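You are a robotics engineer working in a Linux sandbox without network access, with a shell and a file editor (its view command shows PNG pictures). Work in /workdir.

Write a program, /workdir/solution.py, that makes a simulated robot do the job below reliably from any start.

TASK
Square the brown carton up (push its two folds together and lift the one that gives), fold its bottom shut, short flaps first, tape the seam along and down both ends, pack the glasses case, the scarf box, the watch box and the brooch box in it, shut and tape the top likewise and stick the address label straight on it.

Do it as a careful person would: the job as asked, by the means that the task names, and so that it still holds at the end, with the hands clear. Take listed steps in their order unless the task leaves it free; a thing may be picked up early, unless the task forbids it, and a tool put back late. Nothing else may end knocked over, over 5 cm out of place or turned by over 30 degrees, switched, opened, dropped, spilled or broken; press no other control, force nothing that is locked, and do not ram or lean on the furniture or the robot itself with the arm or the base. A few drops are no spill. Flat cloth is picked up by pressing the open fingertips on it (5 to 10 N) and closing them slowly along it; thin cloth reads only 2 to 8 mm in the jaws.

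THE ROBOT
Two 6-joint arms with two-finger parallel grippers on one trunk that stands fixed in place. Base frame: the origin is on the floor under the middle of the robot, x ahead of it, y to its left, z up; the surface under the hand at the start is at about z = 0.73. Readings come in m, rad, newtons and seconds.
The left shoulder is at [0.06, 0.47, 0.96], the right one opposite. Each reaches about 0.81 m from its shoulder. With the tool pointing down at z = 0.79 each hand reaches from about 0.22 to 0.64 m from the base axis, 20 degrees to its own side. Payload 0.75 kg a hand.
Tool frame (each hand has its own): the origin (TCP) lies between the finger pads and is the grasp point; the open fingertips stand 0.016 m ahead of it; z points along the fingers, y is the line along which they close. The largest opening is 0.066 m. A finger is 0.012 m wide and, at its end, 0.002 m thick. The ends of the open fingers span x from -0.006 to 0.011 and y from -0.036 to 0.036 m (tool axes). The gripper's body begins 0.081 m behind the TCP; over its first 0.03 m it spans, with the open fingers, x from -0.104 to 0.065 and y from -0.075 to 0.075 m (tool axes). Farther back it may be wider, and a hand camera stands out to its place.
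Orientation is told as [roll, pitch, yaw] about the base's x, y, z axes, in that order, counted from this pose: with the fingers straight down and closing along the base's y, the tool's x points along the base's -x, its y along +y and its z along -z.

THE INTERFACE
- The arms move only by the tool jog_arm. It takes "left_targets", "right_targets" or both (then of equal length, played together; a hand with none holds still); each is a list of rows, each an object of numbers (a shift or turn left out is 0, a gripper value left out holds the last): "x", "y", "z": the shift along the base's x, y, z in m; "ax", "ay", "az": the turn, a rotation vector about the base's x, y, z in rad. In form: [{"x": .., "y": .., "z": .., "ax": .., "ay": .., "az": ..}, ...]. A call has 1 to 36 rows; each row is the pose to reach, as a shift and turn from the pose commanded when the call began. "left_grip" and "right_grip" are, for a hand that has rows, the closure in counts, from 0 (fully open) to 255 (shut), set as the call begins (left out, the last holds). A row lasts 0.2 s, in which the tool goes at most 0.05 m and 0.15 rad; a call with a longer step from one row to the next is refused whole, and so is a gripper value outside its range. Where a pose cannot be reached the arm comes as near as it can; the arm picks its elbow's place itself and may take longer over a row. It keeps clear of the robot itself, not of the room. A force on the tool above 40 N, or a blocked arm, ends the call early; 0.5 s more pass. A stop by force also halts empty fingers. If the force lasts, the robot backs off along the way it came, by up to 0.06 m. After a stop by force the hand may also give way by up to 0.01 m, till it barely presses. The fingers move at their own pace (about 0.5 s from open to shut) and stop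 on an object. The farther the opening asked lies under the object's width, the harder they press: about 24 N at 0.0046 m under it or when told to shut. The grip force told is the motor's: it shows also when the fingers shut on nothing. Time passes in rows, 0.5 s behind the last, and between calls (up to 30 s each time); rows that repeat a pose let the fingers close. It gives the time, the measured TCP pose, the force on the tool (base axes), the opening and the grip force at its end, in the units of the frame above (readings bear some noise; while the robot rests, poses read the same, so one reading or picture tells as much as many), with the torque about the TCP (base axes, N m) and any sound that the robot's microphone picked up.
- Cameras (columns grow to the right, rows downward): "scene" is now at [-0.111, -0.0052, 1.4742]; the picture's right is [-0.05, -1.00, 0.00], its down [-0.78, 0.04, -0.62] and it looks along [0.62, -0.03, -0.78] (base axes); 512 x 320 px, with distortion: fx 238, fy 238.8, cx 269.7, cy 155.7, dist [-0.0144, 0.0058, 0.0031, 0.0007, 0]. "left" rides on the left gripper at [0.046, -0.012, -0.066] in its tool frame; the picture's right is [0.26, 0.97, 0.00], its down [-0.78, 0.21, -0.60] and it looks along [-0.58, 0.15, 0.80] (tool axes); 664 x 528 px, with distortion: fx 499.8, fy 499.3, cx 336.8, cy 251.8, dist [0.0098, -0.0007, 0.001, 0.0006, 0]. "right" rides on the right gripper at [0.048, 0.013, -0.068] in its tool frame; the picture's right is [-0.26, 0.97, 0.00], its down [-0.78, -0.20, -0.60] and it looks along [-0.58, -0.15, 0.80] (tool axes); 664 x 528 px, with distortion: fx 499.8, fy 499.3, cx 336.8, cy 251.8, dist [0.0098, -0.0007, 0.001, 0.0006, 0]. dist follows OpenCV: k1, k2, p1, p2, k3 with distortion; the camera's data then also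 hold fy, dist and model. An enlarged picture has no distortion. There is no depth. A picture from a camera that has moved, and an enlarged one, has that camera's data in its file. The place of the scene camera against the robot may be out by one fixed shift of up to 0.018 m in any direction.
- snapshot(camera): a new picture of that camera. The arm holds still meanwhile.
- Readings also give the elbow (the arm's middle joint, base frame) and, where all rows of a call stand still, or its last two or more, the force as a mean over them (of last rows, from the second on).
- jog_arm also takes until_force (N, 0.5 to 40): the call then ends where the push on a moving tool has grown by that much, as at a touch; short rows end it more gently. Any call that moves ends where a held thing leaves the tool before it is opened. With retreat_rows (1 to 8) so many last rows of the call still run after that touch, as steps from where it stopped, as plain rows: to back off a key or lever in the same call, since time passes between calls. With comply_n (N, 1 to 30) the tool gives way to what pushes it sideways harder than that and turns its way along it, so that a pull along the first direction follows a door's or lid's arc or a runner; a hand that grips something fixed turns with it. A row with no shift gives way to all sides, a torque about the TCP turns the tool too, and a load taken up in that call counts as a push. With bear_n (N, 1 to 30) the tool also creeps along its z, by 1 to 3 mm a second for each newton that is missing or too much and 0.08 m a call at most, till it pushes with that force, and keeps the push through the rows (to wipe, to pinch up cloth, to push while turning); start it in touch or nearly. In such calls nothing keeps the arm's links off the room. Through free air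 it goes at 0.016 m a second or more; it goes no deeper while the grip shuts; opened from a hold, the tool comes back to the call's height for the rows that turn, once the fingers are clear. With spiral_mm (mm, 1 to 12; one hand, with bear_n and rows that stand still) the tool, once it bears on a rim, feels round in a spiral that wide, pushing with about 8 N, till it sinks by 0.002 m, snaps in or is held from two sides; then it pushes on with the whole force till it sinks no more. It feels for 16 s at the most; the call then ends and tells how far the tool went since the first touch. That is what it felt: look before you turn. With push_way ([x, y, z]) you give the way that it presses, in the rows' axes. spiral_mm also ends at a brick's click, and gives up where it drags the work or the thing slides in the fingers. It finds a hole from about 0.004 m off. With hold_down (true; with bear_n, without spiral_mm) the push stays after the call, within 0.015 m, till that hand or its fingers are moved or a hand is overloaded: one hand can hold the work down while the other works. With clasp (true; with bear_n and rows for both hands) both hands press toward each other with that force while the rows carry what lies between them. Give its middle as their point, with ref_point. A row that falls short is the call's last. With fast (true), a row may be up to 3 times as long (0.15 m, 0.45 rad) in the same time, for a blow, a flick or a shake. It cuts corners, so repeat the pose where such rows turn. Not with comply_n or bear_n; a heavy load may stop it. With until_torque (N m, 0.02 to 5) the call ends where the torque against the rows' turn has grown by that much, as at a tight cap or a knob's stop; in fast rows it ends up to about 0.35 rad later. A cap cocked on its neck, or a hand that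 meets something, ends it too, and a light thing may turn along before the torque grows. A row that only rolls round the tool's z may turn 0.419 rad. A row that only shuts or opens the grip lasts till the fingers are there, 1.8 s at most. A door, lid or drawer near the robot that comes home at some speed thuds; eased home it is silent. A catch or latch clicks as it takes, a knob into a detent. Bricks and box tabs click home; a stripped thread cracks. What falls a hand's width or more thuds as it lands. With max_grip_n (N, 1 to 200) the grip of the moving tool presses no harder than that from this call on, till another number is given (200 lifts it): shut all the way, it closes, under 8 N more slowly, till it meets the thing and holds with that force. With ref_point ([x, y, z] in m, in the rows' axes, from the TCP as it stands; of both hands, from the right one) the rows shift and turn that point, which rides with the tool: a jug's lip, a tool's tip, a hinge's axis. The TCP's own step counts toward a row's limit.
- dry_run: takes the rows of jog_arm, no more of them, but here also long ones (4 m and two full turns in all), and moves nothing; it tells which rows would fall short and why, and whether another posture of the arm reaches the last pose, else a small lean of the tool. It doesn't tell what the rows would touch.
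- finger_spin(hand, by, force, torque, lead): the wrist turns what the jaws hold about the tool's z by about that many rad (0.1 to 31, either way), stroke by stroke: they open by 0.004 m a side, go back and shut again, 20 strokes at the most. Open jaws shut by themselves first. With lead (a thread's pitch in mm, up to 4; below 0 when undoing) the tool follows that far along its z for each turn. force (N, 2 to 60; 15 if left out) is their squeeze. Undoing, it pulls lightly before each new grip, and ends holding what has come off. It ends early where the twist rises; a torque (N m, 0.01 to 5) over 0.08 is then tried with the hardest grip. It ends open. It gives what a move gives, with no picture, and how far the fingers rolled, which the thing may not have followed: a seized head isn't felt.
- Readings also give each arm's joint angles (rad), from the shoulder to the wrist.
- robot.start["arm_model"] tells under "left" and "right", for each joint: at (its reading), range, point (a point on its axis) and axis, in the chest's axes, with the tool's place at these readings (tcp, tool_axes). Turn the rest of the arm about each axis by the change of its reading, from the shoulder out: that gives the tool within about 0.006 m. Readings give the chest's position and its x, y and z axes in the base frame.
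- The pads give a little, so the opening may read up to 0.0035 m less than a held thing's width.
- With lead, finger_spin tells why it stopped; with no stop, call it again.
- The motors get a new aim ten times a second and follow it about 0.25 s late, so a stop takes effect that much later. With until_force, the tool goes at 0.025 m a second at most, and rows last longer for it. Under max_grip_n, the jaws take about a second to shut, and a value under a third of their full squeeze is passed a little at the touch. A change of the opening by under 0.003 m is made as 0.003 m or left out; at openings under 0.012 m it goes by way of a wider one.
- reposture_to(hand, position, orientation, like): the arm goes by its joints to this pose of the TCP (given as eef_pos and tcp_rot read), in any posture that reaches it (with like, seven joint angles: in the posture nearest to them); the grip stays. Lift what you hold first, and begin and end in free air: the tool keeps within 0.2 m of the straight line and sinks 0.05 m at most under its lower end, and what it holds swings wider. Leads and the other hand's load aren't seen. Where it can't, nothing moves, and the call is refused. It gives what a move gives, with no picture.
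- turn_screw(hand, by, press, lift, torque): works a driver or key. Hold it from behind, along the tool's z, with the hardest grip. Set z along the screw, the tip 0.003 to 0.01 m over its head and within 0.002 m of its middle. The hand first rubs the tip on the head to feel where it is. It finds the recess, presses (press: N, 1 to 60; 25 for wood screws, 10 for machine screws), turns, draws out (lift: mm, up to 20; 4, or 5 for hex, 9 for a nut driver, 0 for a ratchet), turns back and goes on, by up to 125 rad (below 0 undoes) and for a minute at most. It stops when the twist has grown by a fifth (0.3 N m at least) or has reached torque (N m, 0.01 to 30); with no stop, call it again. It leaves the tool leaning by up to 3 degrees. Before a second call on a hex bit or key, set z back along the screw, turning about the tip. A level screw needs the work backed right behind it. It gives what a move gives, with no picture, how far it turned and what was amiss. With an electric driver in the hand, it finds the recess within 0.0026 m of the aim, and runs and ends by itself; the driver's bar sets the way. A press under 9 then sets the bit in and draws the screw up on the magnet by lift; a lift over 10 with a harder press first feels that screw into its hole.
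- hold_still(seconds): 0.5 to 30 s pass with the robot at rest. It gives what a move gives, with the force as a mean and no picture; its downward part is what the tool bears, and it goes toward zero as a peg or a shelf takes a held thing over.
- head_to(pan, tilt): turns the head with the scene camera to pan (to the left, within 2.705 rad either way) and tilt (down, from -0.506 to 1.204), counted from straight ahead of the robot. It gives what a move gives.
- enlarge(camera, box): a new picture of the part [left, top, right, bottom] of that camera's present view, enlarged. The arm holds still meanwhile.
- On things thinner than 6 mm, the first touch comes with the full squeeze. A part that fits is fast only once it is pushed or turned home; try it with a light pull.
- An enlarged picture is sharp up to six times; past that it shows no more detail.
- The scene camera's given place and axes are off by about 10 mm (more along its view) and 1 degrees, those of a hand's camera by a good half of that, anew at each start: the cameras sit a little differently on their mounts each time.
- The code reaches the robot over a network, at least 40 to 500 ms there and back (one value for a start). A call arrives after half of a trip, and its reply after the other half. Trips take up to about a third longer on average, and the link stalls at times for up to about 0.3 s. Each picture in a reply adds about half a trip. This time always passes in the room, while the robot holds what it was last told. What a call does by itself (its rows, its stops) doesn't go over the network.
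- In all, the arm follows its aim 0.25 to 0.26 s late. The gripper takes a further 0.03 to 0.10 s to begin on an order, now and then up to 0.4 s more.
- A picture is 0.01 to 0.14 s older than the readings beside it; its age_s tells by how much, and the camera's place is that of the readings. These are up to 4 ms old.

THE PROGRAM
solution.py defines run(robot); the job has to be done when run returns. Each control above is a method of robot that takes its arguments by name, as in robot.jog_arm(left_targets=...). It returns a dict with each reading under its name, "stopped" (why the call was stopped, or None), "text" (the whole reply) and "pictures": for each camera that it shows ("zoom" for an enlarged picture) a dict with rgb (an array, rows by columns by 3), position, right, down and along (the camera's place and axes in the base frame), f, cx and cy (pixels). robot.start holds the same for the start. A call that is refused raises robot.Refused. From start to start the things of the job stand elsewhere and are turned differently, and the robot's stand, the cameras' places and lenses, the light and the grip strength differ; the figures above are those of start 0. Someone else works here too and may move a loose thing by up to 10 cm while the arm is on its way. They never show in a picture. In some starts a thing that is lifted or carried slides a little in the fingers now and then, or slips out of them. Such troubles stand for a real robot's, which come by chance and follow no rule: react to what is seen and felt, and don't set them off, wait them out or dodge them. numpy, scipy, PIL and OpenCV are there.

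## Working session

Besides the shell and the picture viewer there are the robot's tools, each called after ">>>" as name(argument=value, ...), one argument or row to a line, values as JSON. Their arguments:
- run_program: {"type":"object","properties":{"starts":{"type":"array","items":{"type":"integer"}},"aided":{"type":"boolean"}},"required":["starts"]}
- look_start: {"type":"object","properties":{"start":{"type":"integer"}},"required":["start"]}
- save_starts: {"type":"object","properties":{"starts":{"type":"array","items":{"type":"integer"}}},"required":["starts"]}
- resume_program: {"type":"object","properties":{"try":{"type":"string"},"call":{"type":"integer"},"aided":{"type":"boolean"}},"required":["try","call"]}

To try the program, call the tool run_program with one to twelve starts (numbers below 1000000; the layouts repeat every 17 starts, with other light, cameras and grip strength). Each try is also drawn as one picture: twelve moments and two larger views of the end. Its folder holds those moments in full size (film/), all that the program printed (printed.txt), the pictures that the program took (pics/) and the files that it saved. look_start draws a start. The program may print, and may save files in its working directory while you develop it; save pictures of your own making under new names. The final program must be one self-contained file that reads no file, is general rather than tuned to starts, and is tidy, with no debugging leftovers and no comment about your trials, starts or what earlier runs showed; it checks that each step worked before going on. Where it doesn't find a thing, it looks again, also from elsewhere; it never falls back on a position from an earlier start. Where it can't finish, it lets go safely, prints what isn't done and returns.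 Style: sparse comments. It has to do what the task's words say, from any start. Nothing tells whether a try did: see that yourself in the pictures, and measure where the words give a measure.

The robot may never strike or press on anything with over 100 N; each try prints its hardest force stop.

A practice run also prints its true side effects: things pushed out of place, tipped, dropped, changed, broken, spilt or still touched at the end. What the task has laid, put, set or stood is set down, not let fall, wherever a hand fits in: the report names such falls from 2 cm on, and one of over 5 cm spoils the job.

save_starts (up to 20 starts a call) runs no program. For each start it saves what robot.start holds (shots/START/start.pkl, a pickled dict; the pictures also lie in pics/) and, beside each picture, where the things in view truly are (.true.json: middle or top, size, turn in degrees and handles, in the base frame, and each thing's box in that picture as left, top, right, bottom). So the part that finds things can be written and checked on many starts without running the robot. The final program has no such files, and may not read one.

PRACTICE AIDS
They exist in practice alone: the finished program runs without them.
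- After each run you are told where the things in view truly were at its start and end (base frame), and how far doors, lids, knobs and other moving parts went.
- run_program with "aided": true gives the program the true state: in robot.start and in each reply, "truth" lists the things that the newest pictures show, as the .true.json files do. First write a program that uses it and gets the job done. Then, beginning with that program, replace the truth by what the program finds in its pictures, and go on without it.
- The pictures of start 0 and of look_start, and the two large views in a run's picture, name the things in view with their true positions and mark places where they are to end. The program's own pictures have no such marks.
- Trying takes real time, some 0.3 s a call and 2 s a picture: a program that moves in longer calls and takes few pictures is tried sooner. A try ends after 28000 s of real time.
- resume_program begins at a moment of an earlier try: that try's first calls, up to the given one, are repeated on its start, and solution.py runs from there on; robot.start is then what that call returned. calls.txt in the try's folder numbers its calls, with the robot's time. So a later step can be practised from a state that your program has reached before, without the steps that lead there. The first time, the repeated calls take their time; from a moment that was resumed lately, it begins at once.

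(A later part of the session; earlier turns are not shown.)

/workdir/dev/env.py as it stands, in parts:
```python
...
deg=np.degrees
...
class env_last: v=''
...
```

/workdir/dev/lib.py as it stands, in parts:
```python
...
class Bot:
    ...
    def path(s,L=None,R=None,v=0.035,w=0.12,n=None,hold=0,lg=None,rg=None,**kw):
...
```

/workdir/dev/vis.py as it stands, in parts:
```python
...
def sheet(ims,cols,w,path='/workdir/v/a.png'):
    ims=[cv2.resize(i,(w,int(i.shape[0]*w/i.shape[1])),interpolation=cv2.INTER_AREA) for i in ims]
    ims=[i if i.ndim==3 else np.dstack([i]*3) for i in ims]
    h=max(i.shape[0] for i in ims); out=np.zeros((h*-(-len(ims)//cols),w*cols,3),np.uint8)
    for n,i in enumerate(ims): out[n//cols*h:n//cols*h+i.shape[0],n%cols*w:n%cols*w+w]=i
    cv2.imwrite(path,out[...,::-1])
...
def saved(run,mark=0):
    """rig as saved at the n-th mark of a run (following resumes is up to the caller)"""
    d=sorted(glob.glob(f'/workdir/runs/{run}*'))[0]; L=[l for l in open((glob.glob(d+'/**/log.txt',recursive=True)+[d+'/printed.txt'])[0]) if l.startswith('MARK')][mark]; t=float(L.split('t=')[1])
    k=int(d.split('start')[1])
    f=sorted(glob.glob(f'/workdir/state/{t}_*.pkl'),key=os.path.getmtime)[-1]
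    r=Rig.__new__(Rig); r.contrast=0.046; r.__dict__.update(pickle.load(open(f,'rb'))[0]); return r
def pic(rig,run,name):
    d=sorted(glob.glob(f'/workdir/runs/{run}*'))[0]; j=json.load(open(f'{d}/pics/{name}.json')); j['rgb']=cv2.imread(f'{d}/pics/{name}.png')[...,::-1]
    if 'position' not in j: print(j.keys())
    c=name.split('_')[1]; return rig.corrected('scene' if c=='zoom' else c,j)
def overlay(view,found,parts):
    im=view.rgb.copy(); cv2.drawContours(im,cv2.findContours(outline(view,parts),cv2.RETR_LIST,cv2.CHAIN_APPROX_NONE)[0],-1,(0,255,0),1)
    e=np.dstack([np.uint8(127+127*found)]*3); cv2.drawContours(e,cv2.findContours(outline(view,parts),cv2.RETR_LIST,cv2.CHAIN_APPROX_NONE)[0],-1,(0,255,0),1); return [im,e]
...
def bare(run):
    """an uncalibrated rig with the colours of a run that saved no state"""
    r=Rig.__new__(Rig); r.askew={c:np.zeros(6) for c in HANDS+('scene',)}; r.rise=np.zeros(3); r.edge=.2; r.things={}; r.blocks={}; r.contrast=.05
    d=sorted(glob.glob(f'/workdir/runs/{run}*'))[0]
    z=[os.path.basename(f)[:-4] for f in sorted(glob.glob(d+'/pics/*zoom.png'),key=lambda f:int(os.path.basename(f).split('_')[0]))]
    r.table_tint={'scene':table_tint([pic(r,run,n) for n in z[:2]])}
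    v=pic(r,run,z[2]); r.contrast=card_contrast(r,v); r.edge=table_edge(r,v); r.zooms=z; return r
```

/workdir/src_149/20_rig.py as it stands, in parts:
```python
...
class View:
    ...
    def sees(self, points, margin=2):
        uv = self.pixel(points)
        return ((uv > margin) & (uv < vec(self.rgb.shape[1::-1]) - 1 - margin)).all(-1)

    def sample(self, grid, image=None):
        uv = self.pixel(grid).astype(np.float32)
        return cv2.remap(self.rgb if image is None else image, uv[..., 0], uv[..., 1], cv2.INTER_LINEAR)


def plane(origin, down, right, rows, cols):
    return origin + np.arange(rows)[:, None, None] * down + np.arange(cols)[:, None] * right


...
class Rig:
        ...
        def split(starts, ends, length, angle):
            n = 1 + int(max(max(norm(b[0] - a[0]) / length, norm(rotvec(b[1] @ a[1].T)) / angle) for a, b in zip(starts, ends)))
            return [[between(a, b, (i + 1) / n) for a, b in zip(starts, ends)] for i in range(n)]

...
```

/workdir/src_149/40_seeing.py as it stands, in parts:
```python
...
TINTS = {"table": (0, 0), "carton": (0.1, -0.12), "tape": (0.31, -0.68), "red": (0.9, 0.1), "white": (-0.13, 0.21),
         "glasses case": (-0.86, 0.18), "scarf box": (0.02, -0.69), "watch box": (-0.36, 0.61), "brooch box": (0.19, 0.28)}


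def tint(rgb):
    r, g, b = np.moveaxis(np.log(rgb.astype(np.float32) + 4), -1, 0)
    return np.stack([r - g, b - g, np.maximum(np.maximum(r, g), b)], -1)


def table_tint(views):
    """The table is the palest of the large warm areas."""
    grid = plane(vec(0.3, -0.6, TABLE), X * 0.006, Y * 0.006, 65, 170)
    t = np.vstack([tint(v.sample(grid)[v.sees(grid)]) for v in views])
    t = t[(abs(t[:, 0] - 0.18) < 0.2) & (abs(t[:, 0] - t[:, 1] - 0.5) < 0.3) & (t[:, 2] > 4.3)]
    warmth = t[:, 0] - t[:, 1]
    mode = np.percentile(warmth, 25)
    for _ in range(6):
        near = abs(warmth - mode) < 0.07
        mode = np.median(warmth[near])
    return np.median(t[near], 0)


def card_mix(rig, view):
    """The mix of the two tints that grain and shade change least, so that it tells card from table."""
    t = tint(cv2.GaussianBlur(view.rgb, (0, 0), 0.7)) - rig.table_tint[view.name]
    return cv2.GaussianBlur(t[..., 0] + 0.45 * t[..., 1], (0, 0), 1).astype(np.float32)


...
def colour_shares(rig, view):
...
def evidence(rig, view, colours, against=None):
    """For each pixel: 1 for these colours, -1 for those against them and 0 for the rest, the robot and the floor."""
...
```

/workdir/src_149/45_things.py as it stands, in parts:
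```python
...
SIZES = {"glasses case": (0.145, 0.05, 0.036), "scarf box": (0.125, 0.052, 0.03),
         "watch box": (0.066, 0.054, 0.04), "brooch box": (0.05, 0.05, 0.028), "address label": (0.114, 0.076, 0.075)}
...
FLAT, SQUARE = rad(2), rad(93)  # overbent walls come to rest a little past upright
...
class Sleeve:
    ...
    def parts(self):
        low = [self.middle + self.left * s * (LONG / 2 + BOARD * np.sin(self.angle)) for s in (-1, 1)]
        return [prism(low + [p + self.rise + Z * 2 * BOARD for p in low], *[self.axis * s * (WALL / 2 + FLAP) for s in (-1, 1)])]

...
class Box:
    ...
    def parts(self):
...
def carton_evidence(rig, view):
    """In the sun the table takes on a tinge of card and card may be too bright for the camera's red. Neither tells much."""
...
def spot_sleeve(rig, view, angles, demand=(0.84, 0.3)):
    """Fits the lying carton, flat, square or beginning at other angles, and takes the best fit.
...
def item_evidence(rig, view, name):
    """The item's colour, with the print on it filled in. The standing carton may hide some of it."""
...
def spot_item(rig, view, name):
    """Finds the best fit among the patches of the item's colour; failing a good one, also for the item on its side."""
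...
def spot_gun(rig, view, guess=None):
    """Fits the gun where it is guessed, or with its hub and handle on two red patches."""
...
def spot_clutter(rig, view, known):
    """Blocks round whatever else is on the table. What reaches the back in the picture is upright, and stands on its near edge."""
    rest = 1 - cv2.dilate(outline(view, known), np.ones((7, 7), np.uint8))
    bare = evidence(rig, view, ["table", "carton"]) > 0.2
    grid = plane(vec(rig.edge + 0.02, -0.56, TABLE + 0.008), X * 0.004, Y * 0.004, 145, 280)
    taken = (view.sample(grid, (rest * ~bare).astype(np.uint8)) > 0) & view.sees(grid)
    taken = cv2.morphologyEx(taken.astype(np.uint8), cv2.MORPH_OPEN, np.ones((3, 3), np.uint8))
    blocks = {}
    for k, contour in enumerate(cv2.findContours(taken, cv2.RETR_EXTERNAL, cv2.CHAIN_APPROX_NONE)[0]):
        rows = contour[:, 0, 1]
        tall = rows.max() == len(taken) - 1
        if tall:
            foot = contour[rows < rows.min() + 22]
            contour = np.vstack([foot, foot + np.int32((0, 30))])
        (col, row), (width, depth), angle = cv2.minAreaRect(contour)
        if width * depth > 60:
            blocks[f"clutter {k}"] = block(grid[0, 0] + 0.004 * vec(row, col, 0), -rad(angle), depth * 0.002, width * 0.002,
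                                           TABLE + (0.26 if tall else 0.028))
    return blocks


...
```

View /workdir/v/a.png

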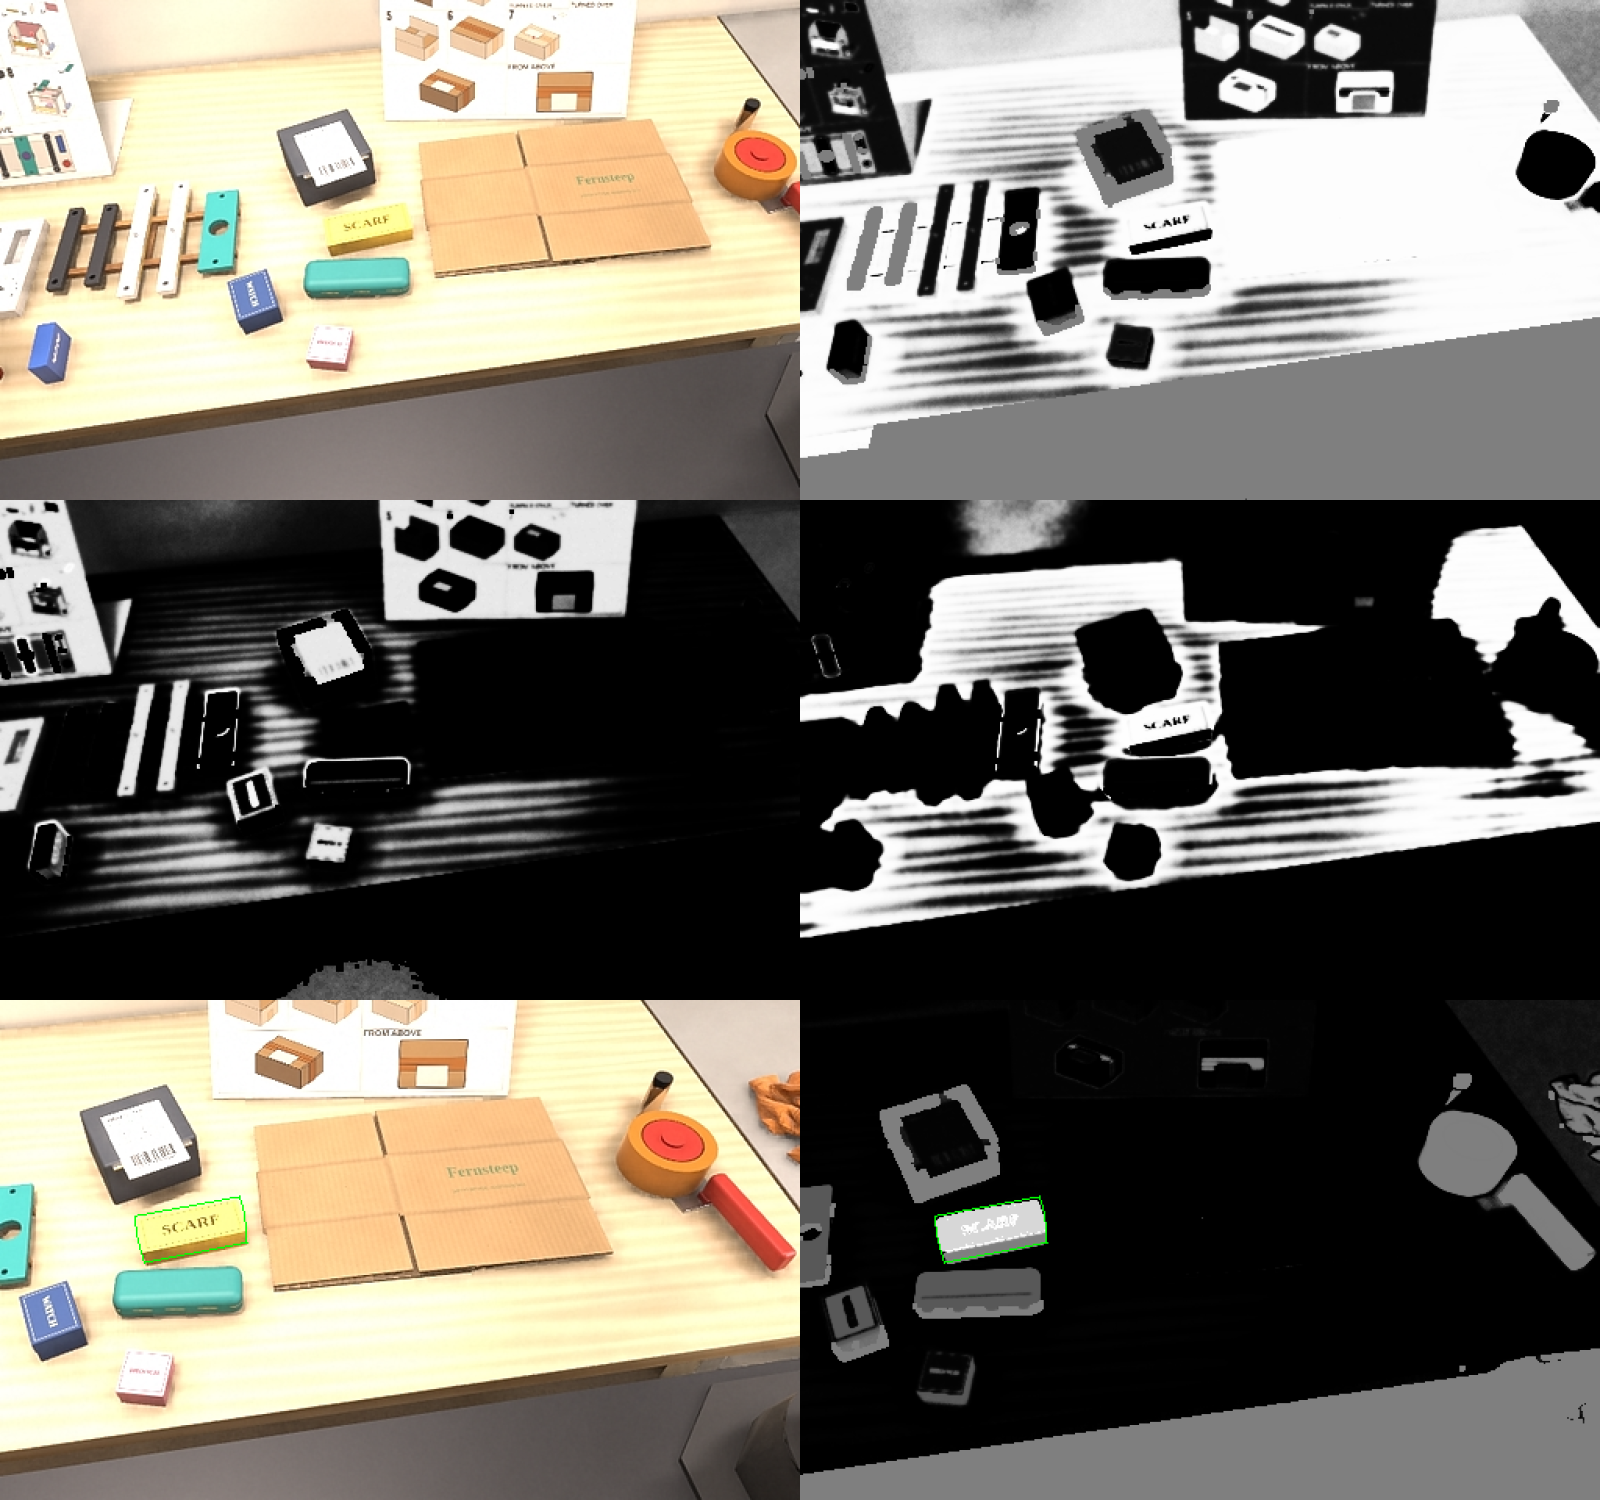

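```bash
cd /workdir; nproc; cat > dev/t63.py <<'E'
from vis import *
runs={}
for d in sorted(glob.glob('/workdir/runs/1[2-5]*_start*')):
    if os.path.exists(d+'/pics/007_zoom.png') and os.path.exists(d+'/pics/008_zoom.png') and os.path.exists(d+'/pics/006_scene.png'): runs[int(d.split('start')[1])]=os.path.basename(d)
pickle.dump(runs,open('/workdir/data/runs.pkl','wb'))
grid = plane(vec(0.3, -0.6, TABLE), X * 0.006, Y * 0.006, 65, 170)
print(len(runs))
for k,run in sorted(runs.items()):
    r=bare(run); vs=[pic(r,run,n) for n in r.zooms[:2]]
    c=np.vstack([v.sample(grid)[v.sees(grid)] for v in vs]); t=tint(c); m=r.table_tint['scene']
    near=(abs(t[:,0]-t[:,1]-m[0]+m[1])<.07)
    cl=(c[near,0]>249).mean()
    if cl>.08:
        ok=(c[:,0]<248)&(abs(t[:,1]-m[1])<.06)&(t[:,2]>m[2]-.3)&(abs(t[:,0]-.15)<.15)
        print(k,run,round(cl,2),round((c[:,0]>249).mean(),2),m,ok.sum(),np.median(t[ok],0),round(r.contrast,3),'B98',np.percentile(c[(c[:,0]>249)&(t[:,1]<-.03),2],[50,90]))
E
cd dev; python t63.py
```

```text
2
61
111 142_start111 0.17 0.14 [ 0.125 -0.186  5.421] 3928 [ 0.13  -0.187  5.407] 0.055 B98 [197. 212.]
130 148_start130 0.26 0.2 [ 0.07  -0.181  5.403] 2859 [ 0.073 -0.173  5.366] 0.059 B98 [203. 229.]
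148 153_start148 0.96 0.72 [ 0.027 -0.224  5.557] 502 [ 0.165 -0.241  5.455] 0.055 B98 [189. 219.]
152 149_start152 0.13 0.09 [ 0.129 -0.256  5.472] 4043 [ 0.132 -0.26   5.455] 0.042 B98 [175. 184.]
```

```bash
cd /workdir; python - <<'E'
def edit(f,*pairs):
    s=open(f).read()
    for a,b in pairs:
        assert s.count(a)==1,a
        s=s.replace(a,b)
    open(f,'w').write(s)
edit('src/40_seeing.py',
('''"brooch box": (0.19, 0.28)}
''','''"brooch box": (0.19, 0.28)}
GLARE = np.log(254)
'''),
('''    """The table is the palest of the large warm areas."""''','''    """The table is the palest of the large warm areas. If it is too bright for the camera, its shaded parts give the tint."""'''),
('''    return np.median(t[near], 0)
''','''    found = np.median(t[near], 0)
    shaded = t[(abs(t[:, 1] - found[1]) < 0.06) & (abs(t[:, 2] - GLARE + 0.15) < 0.14)]
    if found[2] > GLARE and len(shaded) > 50:
        found[:2] = np.median(shaded[:, :2], 0)
    return found


def off_table(rig, view):
    """Each pixel's tint, counted from the table's. The glare of a table that is too bright is not taken for white."""
    own, table = tint(cv2.GaussianBlur(view.rgb, (0, 0), 0.7)), rig.table_tint[view.name]
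    t = own - table
    t[(np.minimum(own[..., 2], table[2]) > GLARE) & (t[..., 0] < 0) & (abs(t[..., 1] - 0.07) < 0.1), :2] = 0
    return t
'''),
('''    t = tint(cv2.GaussianBlur(view.rgb, (0, 0), 0.7)) - rig.table_tint[view.name]
    return''','''    t = off_table(rig, view)
    return'''),
('''        t = tint(cv2.GaussianBlur(view.rgb, (0, 0), 0.7)) - rig.table_tint[view.name]
''','''        t = off_table(rig, view)
'''))
edit('src/45_things.py',
('''    bare = evidence(rig, view, ["table", "carton"]) > 0.2
''','''    sunlit = (view.rgb[..., :2].min(2) > 240) & (view.rgb[..., 0] > 250) & (off_table(rig, view)[..., 1] < 0.14)
    bare = (evidence(rig, view, ["table", "carton"]) > 0.2) | sunlit
'''))
open('dev/ed.py','w').write('''def edit(f,*pairs):
    f='/workdir/src/'+f; s=open(f).read()
    for a,b in pairs:
        assert s.count(a)==1,a
        s=s.replace(a,b)
    open(f,'w').write(s)
''')
E
cat > dev/t62.py <<'E'
from vis import *
run='153_start148'; r=saved(run,0); b=bare(run); r.table_tint['scene']=b.table_tint['scene']; r.contrast=b.contrast; print(b.table_tint,b.contrast,b.edge,r.edge)
z=b.zooms
v=pic(r,run,z[2]); s=colour_shares(r,v)
e=evidence(r,v,['table','carton'])
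v1=pic(r,run,z[3]); sl=spot_sleeve(r,v1,(FLAT,SQUARE)); print(sl.middle,deg(sl.yaw),env_last.all)
for n in z[3:]:
    w=pic(r,run,n); print(n,[(k[:3],t.middle[:2].round(3).tolist(),round(deg(t.yaw)),t.height) for k in SIZES for t in [spot_item(r,w,k)] if t],bool(spot_gun(r,w)))
v2=pic(r,run,z[5]); f=item_evidence(r,v2,'scarf box')
sheet([np.uint8(127+127*e),np.uint8(255*s['white'])]+overlay(v1,carton_evidence(r,v1),sl.parts())+overlay(v2,f,r.things['scarf box'].parts())[1:]+[np.uint8(127+127*item_evidence(r,v2,'brooch box').clip(-1,1))],2,700)
E
cd dev; python t62.py
```

```text
{'scene': array([ 0.165, -0.241,  5.557], dtype=float32)} 0.04 0.244 0.256Traceback (most recent call last):
  File "/workdir/dev/t62.py", line 6, in <module>
    v1=pic(r,run,z[3]); sl=spot_sleeve(r,v1,(FLAT,SQUARE)); print(sl.middle,deg(sl.yaw),env_last.all)
                                                                  ^^^^^^^^^
AttributeError: 'NoneType' object has no attribute 'middle'
```

View /workdir/v/a.png

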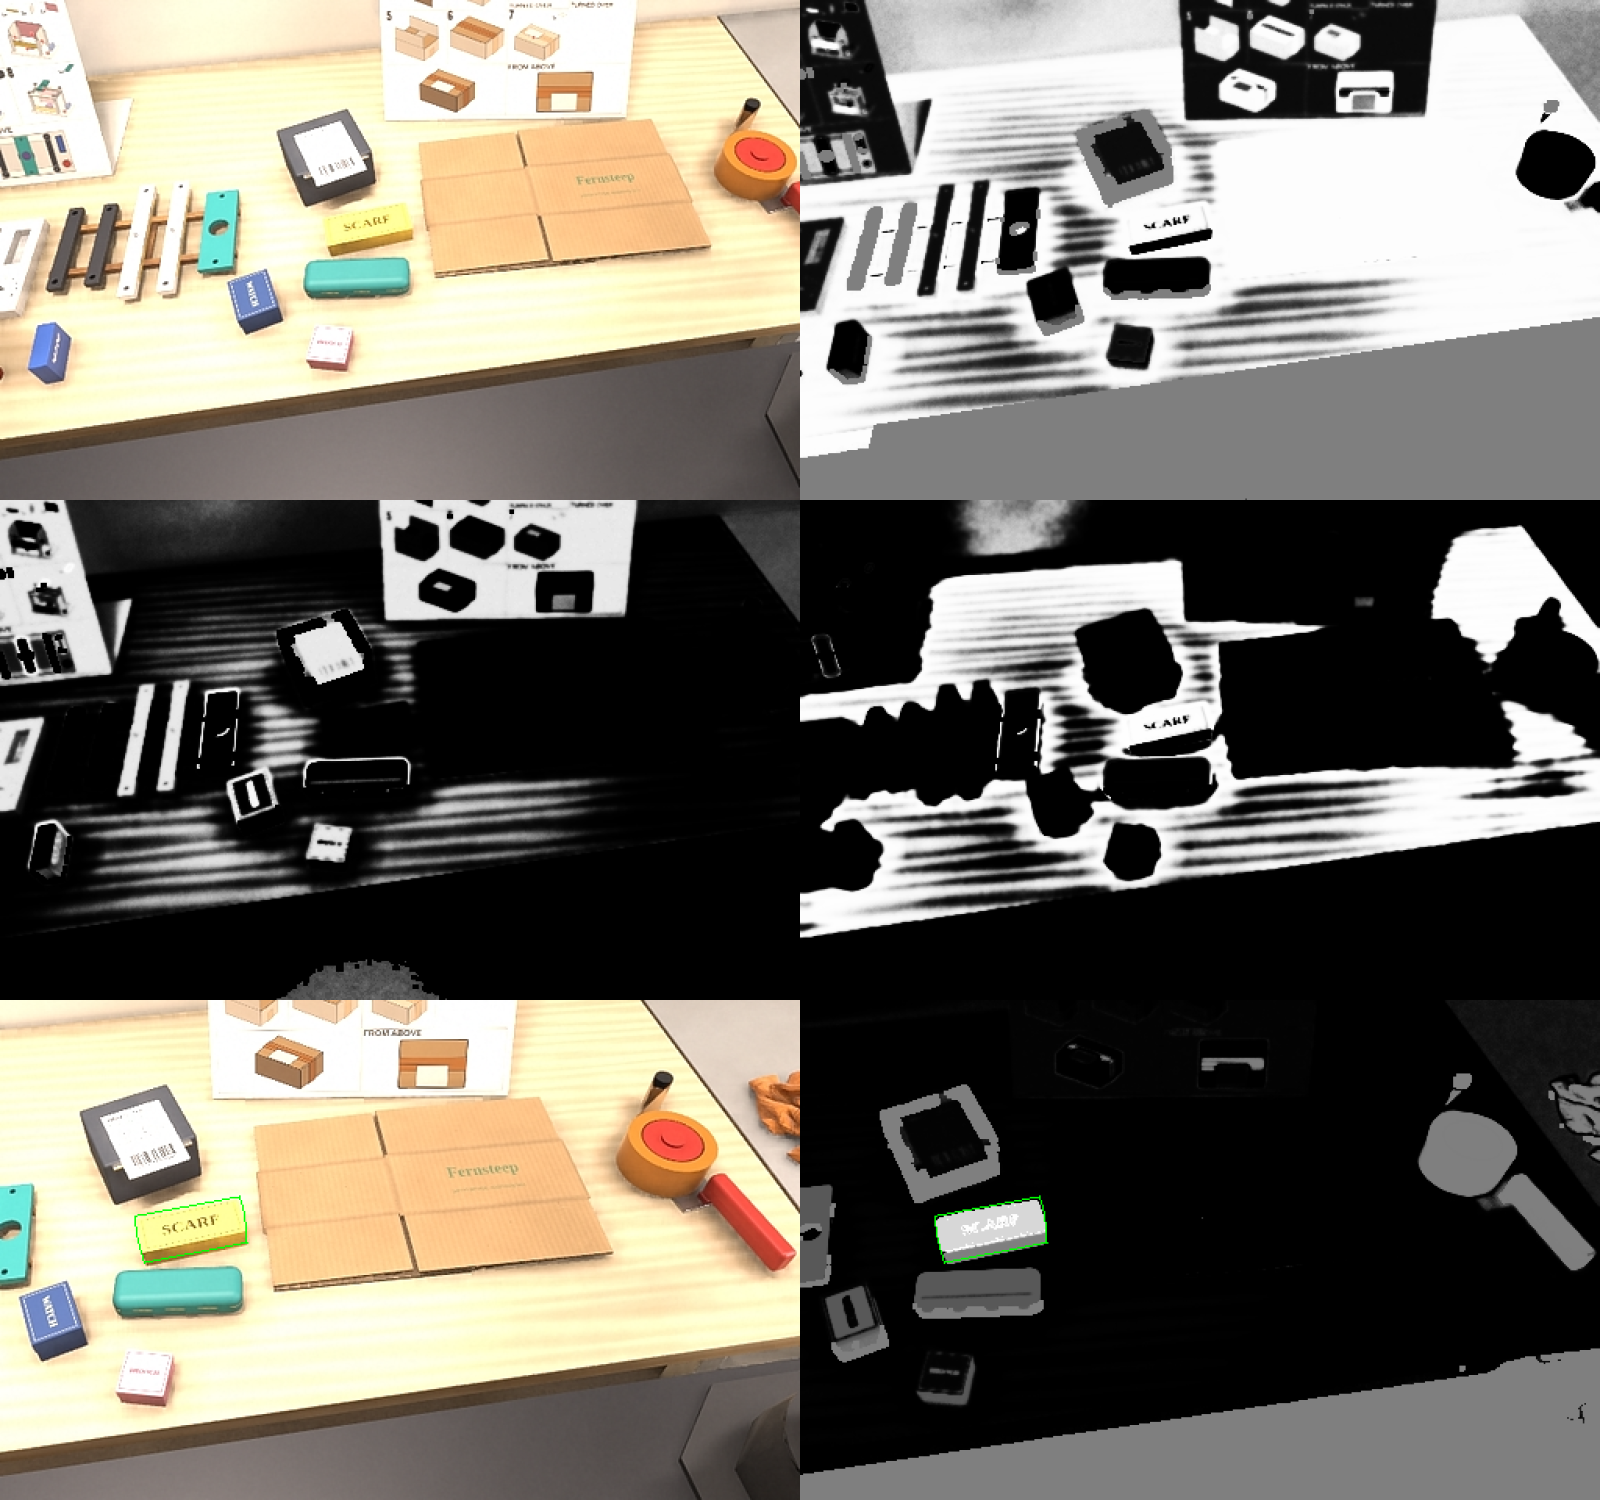

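```bash
cd /workdir && ls && wc -l src/*.py && diff src_149/40_seeing.py src/40_seeing.py; diff src_149/45_things.py src/45_things.py; cat dev/t62.py
```

```text
build.py
data
dev
pics
runs
shots
solution.py
src
src_091
src_115
src_123
src_126
src_129
src_139
src_142
src_149
start0
state
v
   215 src/10_geometry.py
   332 src/20_rig.py
   133 src/30_calibration.py
   154 src/40_seeing.py
   436 src/45_things.py
   486 src/50_carton.py
   421 src/60_tape.py
   260 src/70_pack.py
    78 src/80_label.py
    98 src/90_job.py
  2613 total
7a8
> GLARE = np.log(254)
16c17
<     """The table is the palest of the large warm areas."""
---
>     """The table is the palest of the large warm areas. If it is too bright for the camera, its shaded parts give the tint."""
25c26,38
<     return np.median(t[near], 0)
---
>     found = np.median(t[near], 0)
>     shaded = t[(abs(t[:, 1] - found[1]) < 0.06) & (abs(t[:, 2] - GLARE + 0.15) < 0.14)]
>     if found[2] > GLARE and len(shaded) > 50:
>         found[:2] = np.median(shaded[:, :2], 0)
>     return found
> 
> 
> def off_table(rig, view):
>     """Each pixel's tint, counted from the table's. The glare of a table that is too bright is not taken for white."""
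>     own, table = tint(cv2.GaussianBlur(view.rgb, (0, 0), 0.7)), rig.table_tint[view.name]
>     t = own - table
>     t[(np.minimum(own[..., 2], table[2]) > GLARE) & (t[..., 0] < 0) & (abs(t[..., 1] - 0.07) < 0.1), :2] = 0
>     return t
30c43
<     t = tint(cv2.GaussianBlur(view.rgb, (0, 0), 0.7)) - rig.table_tint[view.name]
---
>     t = off_table(rig, view)
42c55
<         t = tint(cv2.GaussianBlur(view.rgb, (0, 0), 0.7)) - rig.table_tint[view.name]
---
>         t = off_table(rig, view)
341c341,342
<     bare = evidence(rig, view, ["table", "carton"]) > 0.2
---
>     sunlit = (view.rgb[..., :2].min(2) > 240) & (view.rgb[..., 0] > 250) & (off_table(rig, view)[..., 1] < 0.14)
>     bare = (evidence(rig, view, ["table", "carton"]) > 0.2) | sunlit
from vis import *
run='153_start148'; r=saved(run,0); b=bare(run); r.table_tint['scene']=b.table_tint['scene']; r.contrast=b.contrast; print(b.table_tint,b.contrast,b.edge,r.edge)
z=b.zooms
v=pic(r,run,z[2]); s=colour_shares(r,v)
e=evidence(r,v,['table','carton'])
v1=pic(r,run,z[3]); sl=spot_sleeve(r,v1,(FLAT,SQUARE)); print(sl.middle,deg(sl.yaw),env_last.all)
for n in z[3:]:
    w=pic(r,run,n); print(n,[(k[:3],t.middle[:2].round(3).tolist(),round(deg(t.yaw)),t.height) for k in SIZES for t in [spot_item(r,w,k)] if t],bool(spot_gun(r,w)))
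v2=pic(r,run,z[5]); f=item_evidence(r,v2,'scarf box')
sheet([np.uint8(127+127*e),np.uint8(255*s['white'])]+overlay(v1,carton_evidence(r,v1),sl.parts())+overlay(v2,f,r.things['scarf box'].parts())[1:]+[np.uint8(127+127*item_evidence(r,v2,'brooch box').clip(-1,1))],2,700)
```

```bash
cd /workdir && cat src/40_seeing.py
```

```text
# Seeing: a thing is a set of convex parts, and it is where their outline covers most of its colour

# log(red / green) and log(blue / green), counted from those of the table
TINTS = {"table": (0, 0), "carton": (0.1, -0.12), "tape": (0.31, -0.68), "red": (0.9, 0.1), "white": (-0.13, 0.21),
         "glasses case": (-0.86, 0.18), "scarf box": (0.02, -0.69), "watch box": (-0.36, 0.61), "brooch box": (0.19, 0.28)}
GLARE = np.log(254)


def tint(rgb):
    r, g, b = np.moveaxis(np.log(rgb.astype(np.float32) + 4), -1, 0)
    return np.stack([r - g, b - g, np.maximum(np.maximum(r, g), b)], -1)


def table_tint(views):
    """The table is the palest of the large warm areas. If it is too bright for the camera, its shaded parts give the tint."""
    grid = plane(vec(0.3, -0.6, TABLE), X * 0.006, Y * 0.006, 65, 170)
    t = np.vstack([tint(v.sample(grid)[v.sees(grid)]) for v in views])
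    t = t[(abs(t[:, 0] - 0.18) < 0.2) & (abs(t[:, 0] - t[:, 1] - 0.5) < 0.3) & (t[:, 2] > 4.3)]
    warmth = t[:, 0] - t[:, 1]
    mode = np.percentile(warmth, 25)
    for _ in range(6):
        near = abs(warmth - mode) < 0.07
        mode = np.median(warmth[near])
    found = np.median(t[near], 0)
    shaded = t[(abs(t[:, 1] - found[1]) < 0.06) & (abs(t[:, 2] - GLARE + 0.15) < 0.14)]
    if found[2] > GLARE and len(shaded) > 50:
        found[:2] = np.median(shaded[:, :2], 0)
    return found


def off_table(rig, view):
    """Each pixel's tint, counted from the table's. The glare of a table that is too bright is not taken for white."""
    own, table = tint(cv2.GaussianBlur(view.rgb, (0, 0), 0.7)), rig.table_tint[view.name]
    t = own - table
    t[(np.minimum(own[..., 2], table[2]) > GLARE) & (t[..., 0] < 0) & (abs(t[..., 1] - 0.07) < 0.1), :2] = 0
    return t


def card_mix(rig, view):
    """The mix of the two tints that grain and shade change least, so that it tells card from table."""
    t = off_table(rig, view)
    return cv2.GaussianBlur(t[..., 0] + 0.45 * t[..., 1], (0, 0), 1).astype(np.float32)


def card_contrast(rig, view):
    """The mix of the flat carton, which is the only large thing of its colour."""
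    mix = view.sample(plane(vec(0.3, -0.42, TABLE), X * 0.004, Y * 0.004, 70, 100), card_mix(rig, view))
    return np.clip(np.median(np.r_[0.05, mix[(mix > 0.03) & (mix < 0.1)]]), 0.04, 0.075)


def colour_shares(rig, view):
    if view.shares is None:
        t = off_table(rig, view)
        d = np.linalg.norm(t[:, :, None, :2] - vec(list(TINTS.values())).astype(np.float32), axis=-1)
        shares = np.exp((d.min(-1, keepdims=True) - d) / 0.04)
        shares /= shares.sum(-1, keepdims=True)
        card = 0.5 + 0.5 * np.tanh((card_mix(rig, view) / rig.contrast - 0.54) / 0.2)
        shares[..., :2] = shares[..., :2].sum(-1, keepdims=True) * np.dstack([1 - card, card])
        grey = (d[..., list(TINTS).index("white")] < 0.25) & (t[..., 2] < -0.6)
        dark = cv2.dilate((grey | (t[..., 2] < -1.5)).astype(np.uint8), np.ones((3, 3), np.uint8))
        view.shares = dict(zip(TINTS, np.moveaxis(shares * (1 - dark[..., None]), -1, 0)))
        for pale in ("table", "white"):
            view.shares[pale] *= np.clip((t[..., 2] + 0.8) / 0.25, 0, 1)
    return view.shares


def evidence(rig, view, colours, against=None):
    """For each pixel: 1 for these colours, -1 for those against them and 0 for the rest, the robot and the floor."""
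    shares = colour_shares(rig, view)
    against = [c for c in TINTS if c not in colours] if against is None else against
    found = sum(shares[c] for c in colours) - sum(shares[c] for c in against)
    if "carton" in colours:
        x = np.linspace(rig.edge + 0.002, rig.edge - 0.15, 2)
        found[outline(view, [vec([(a, b, TABLE) for a in x for b in (-0.7, 0.4)])]) > 0] = 0
    return found.astype(np.float32)


def outline(view, parts):
    mask = np.zeros(view.rgb.shape[:2], np.uint8)
    uv = np.round(view.pixel(np.vstack(parts)) * 16).astype(np.int32)
    for points in np.split(uv, np.cumsum([len(p) for p in parts])[:-1]):
        cv2.fillConvexPoly(mask, cv2.convexHull(points), 1, shift=4)
    return mask


def fit(layers, start, spread, rounds=18, stay=0.0):
    """Layers are (view, evidence, shape). Gives the shapes' parameters that cover most evidence."""
    def worth(x):
        parts = {shape: shape(x) for _, _, shape in layers}
        total = 0.0
        for view, found, shape in layers:
            total += cv2.sumElems(cv2.copyTo(found, outline(view, parts[shape])))[0] * view.weight
        return total - stay * (((x - start) / spread) ** 2).sum()

    start, spread, rng = vec(start), vec(spread), np.random.default_rng(0)
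    mean, scatter = start, np.eye(len(start))
    weights = np.log(12.5 / np.arange(1, 13)) / np.log(12.5 / np.arange(1, 13)).sum()
    for _ in range(rounds):
        steps = rng.standard_normal((20 + len(start), len(start))) @ np.linalg.cholesky(scatter).T
        steps = np.vstack([steps, -steps])
        best = steps[np.argsort([-worth(mean + s * spread) for s in steps])[:12]]
        mean, scatter = mean + weights @ best * spread, 0.35 * scatter + 0.65 * (best.T * weights) @ best
    return mean


def likeness(view, found, parts):
    """How well an outline and the evidence agree, from 0 to 1, and which share of the outline is in view."""
    inside = outline(view, parts)
    reach = 2 * int(np.sqrt(inside.sum()) * 0.08 + 2) + 1
    ring = cv2.dilate(inside, np.ones((reach, reach), np.uint8)) > inside
    hit, miss, spill = found[inside > 0].clip(0).sum(), -found[inside > 0].clip(None, 0).sum(), found[ring].clip(0).sum()
    return hit / (hit + miss + spill + 1), (hit + miss) / (inside.sum() + 1) * view.sees(np.vstack(parts), 0).mean()


def edge_match(view, found, parts):
    """Which share of an outline has the colour just inside and not just outside, and which share of it can be judged."""
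    pixels = view.focal[0] / norm(np.vstack(parts).mean(0) - view.place)
    inside = outline(view, parts)
    depth = (cv2.distanceTransform(inside, cv2.DIST_L2, 3) - cv2.distanceTransform(1 - inside, cv2.DIST_L2, 3)) / pixels
    votes = (found * np.sign(depth))[(abs(depth) > 0.003) & (abs(depth) < 0.012)]
    return votes.clip(0).sum() / (abs(votes).sum() + 1), abs(votes).sum() / (len(votes) + 1) * view.sees(np.vstack(parts), 0).mean()


def patches(view, found, height, least):
    """The middles, at this height, of the patches of a colour that are at least so many square metres large."""
    mask = cv2.morphologyEx((found > 0.3).astype(np.uint8), cv2.MORPH_OPEN, np.ones((3, 3), np.uint8))
    _, _, stats, middles = cv2.connectedComponentsWithStats(mask)
    out = []
    for area, uv in sorted(zip(stats[1:, 4], middles[1:].tolist()), reverse=True):
        ray = view.axes @ np.r_[(uv - view.middle) / view.focal, 1]
        depth = (height - view.place[2]) / ray[2]
        if depth > 0 and area * (depth / view.focal[0]) ** 2 > least:
            out.append(view.place + ray * depth)
    return out


def prism(corners, *offsets):
    return np.vstack([vec(corners) + o for o in offsets])


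def slab(middle, yaw, length, width, low, high):
    corners = [middle[:2] + (heading(yaw) * a * length + heading(yaw + np.pi / 2) * b * width)[:2] / 2 for a in (-1, 1) for b in (-1, 1)]
    return prism(np.c_[corners, np.zeros(4)], Z * low, Z * high)


def table_edge(rig, view):
    """How near the table comes, as far as it is seen."""
    grid = plane(vec(0.15, -0.55, TABLE), X * 0.002, Y * 0.01, 130, 100)
    bright = tint(view.rgb)[..., 2] - rig.table_tint[view.name][2] > -0.45
    bare = view.sample(grid, evidence(rig, view, ["table"]) * bright) > 0.3
    share = (bare & view.sees(grid)).sum(1) / np.maximum(view.sees(grid).sum(1), 1)
    return 0.15 + 0.002 * np.argmax(share > 0.3)
```

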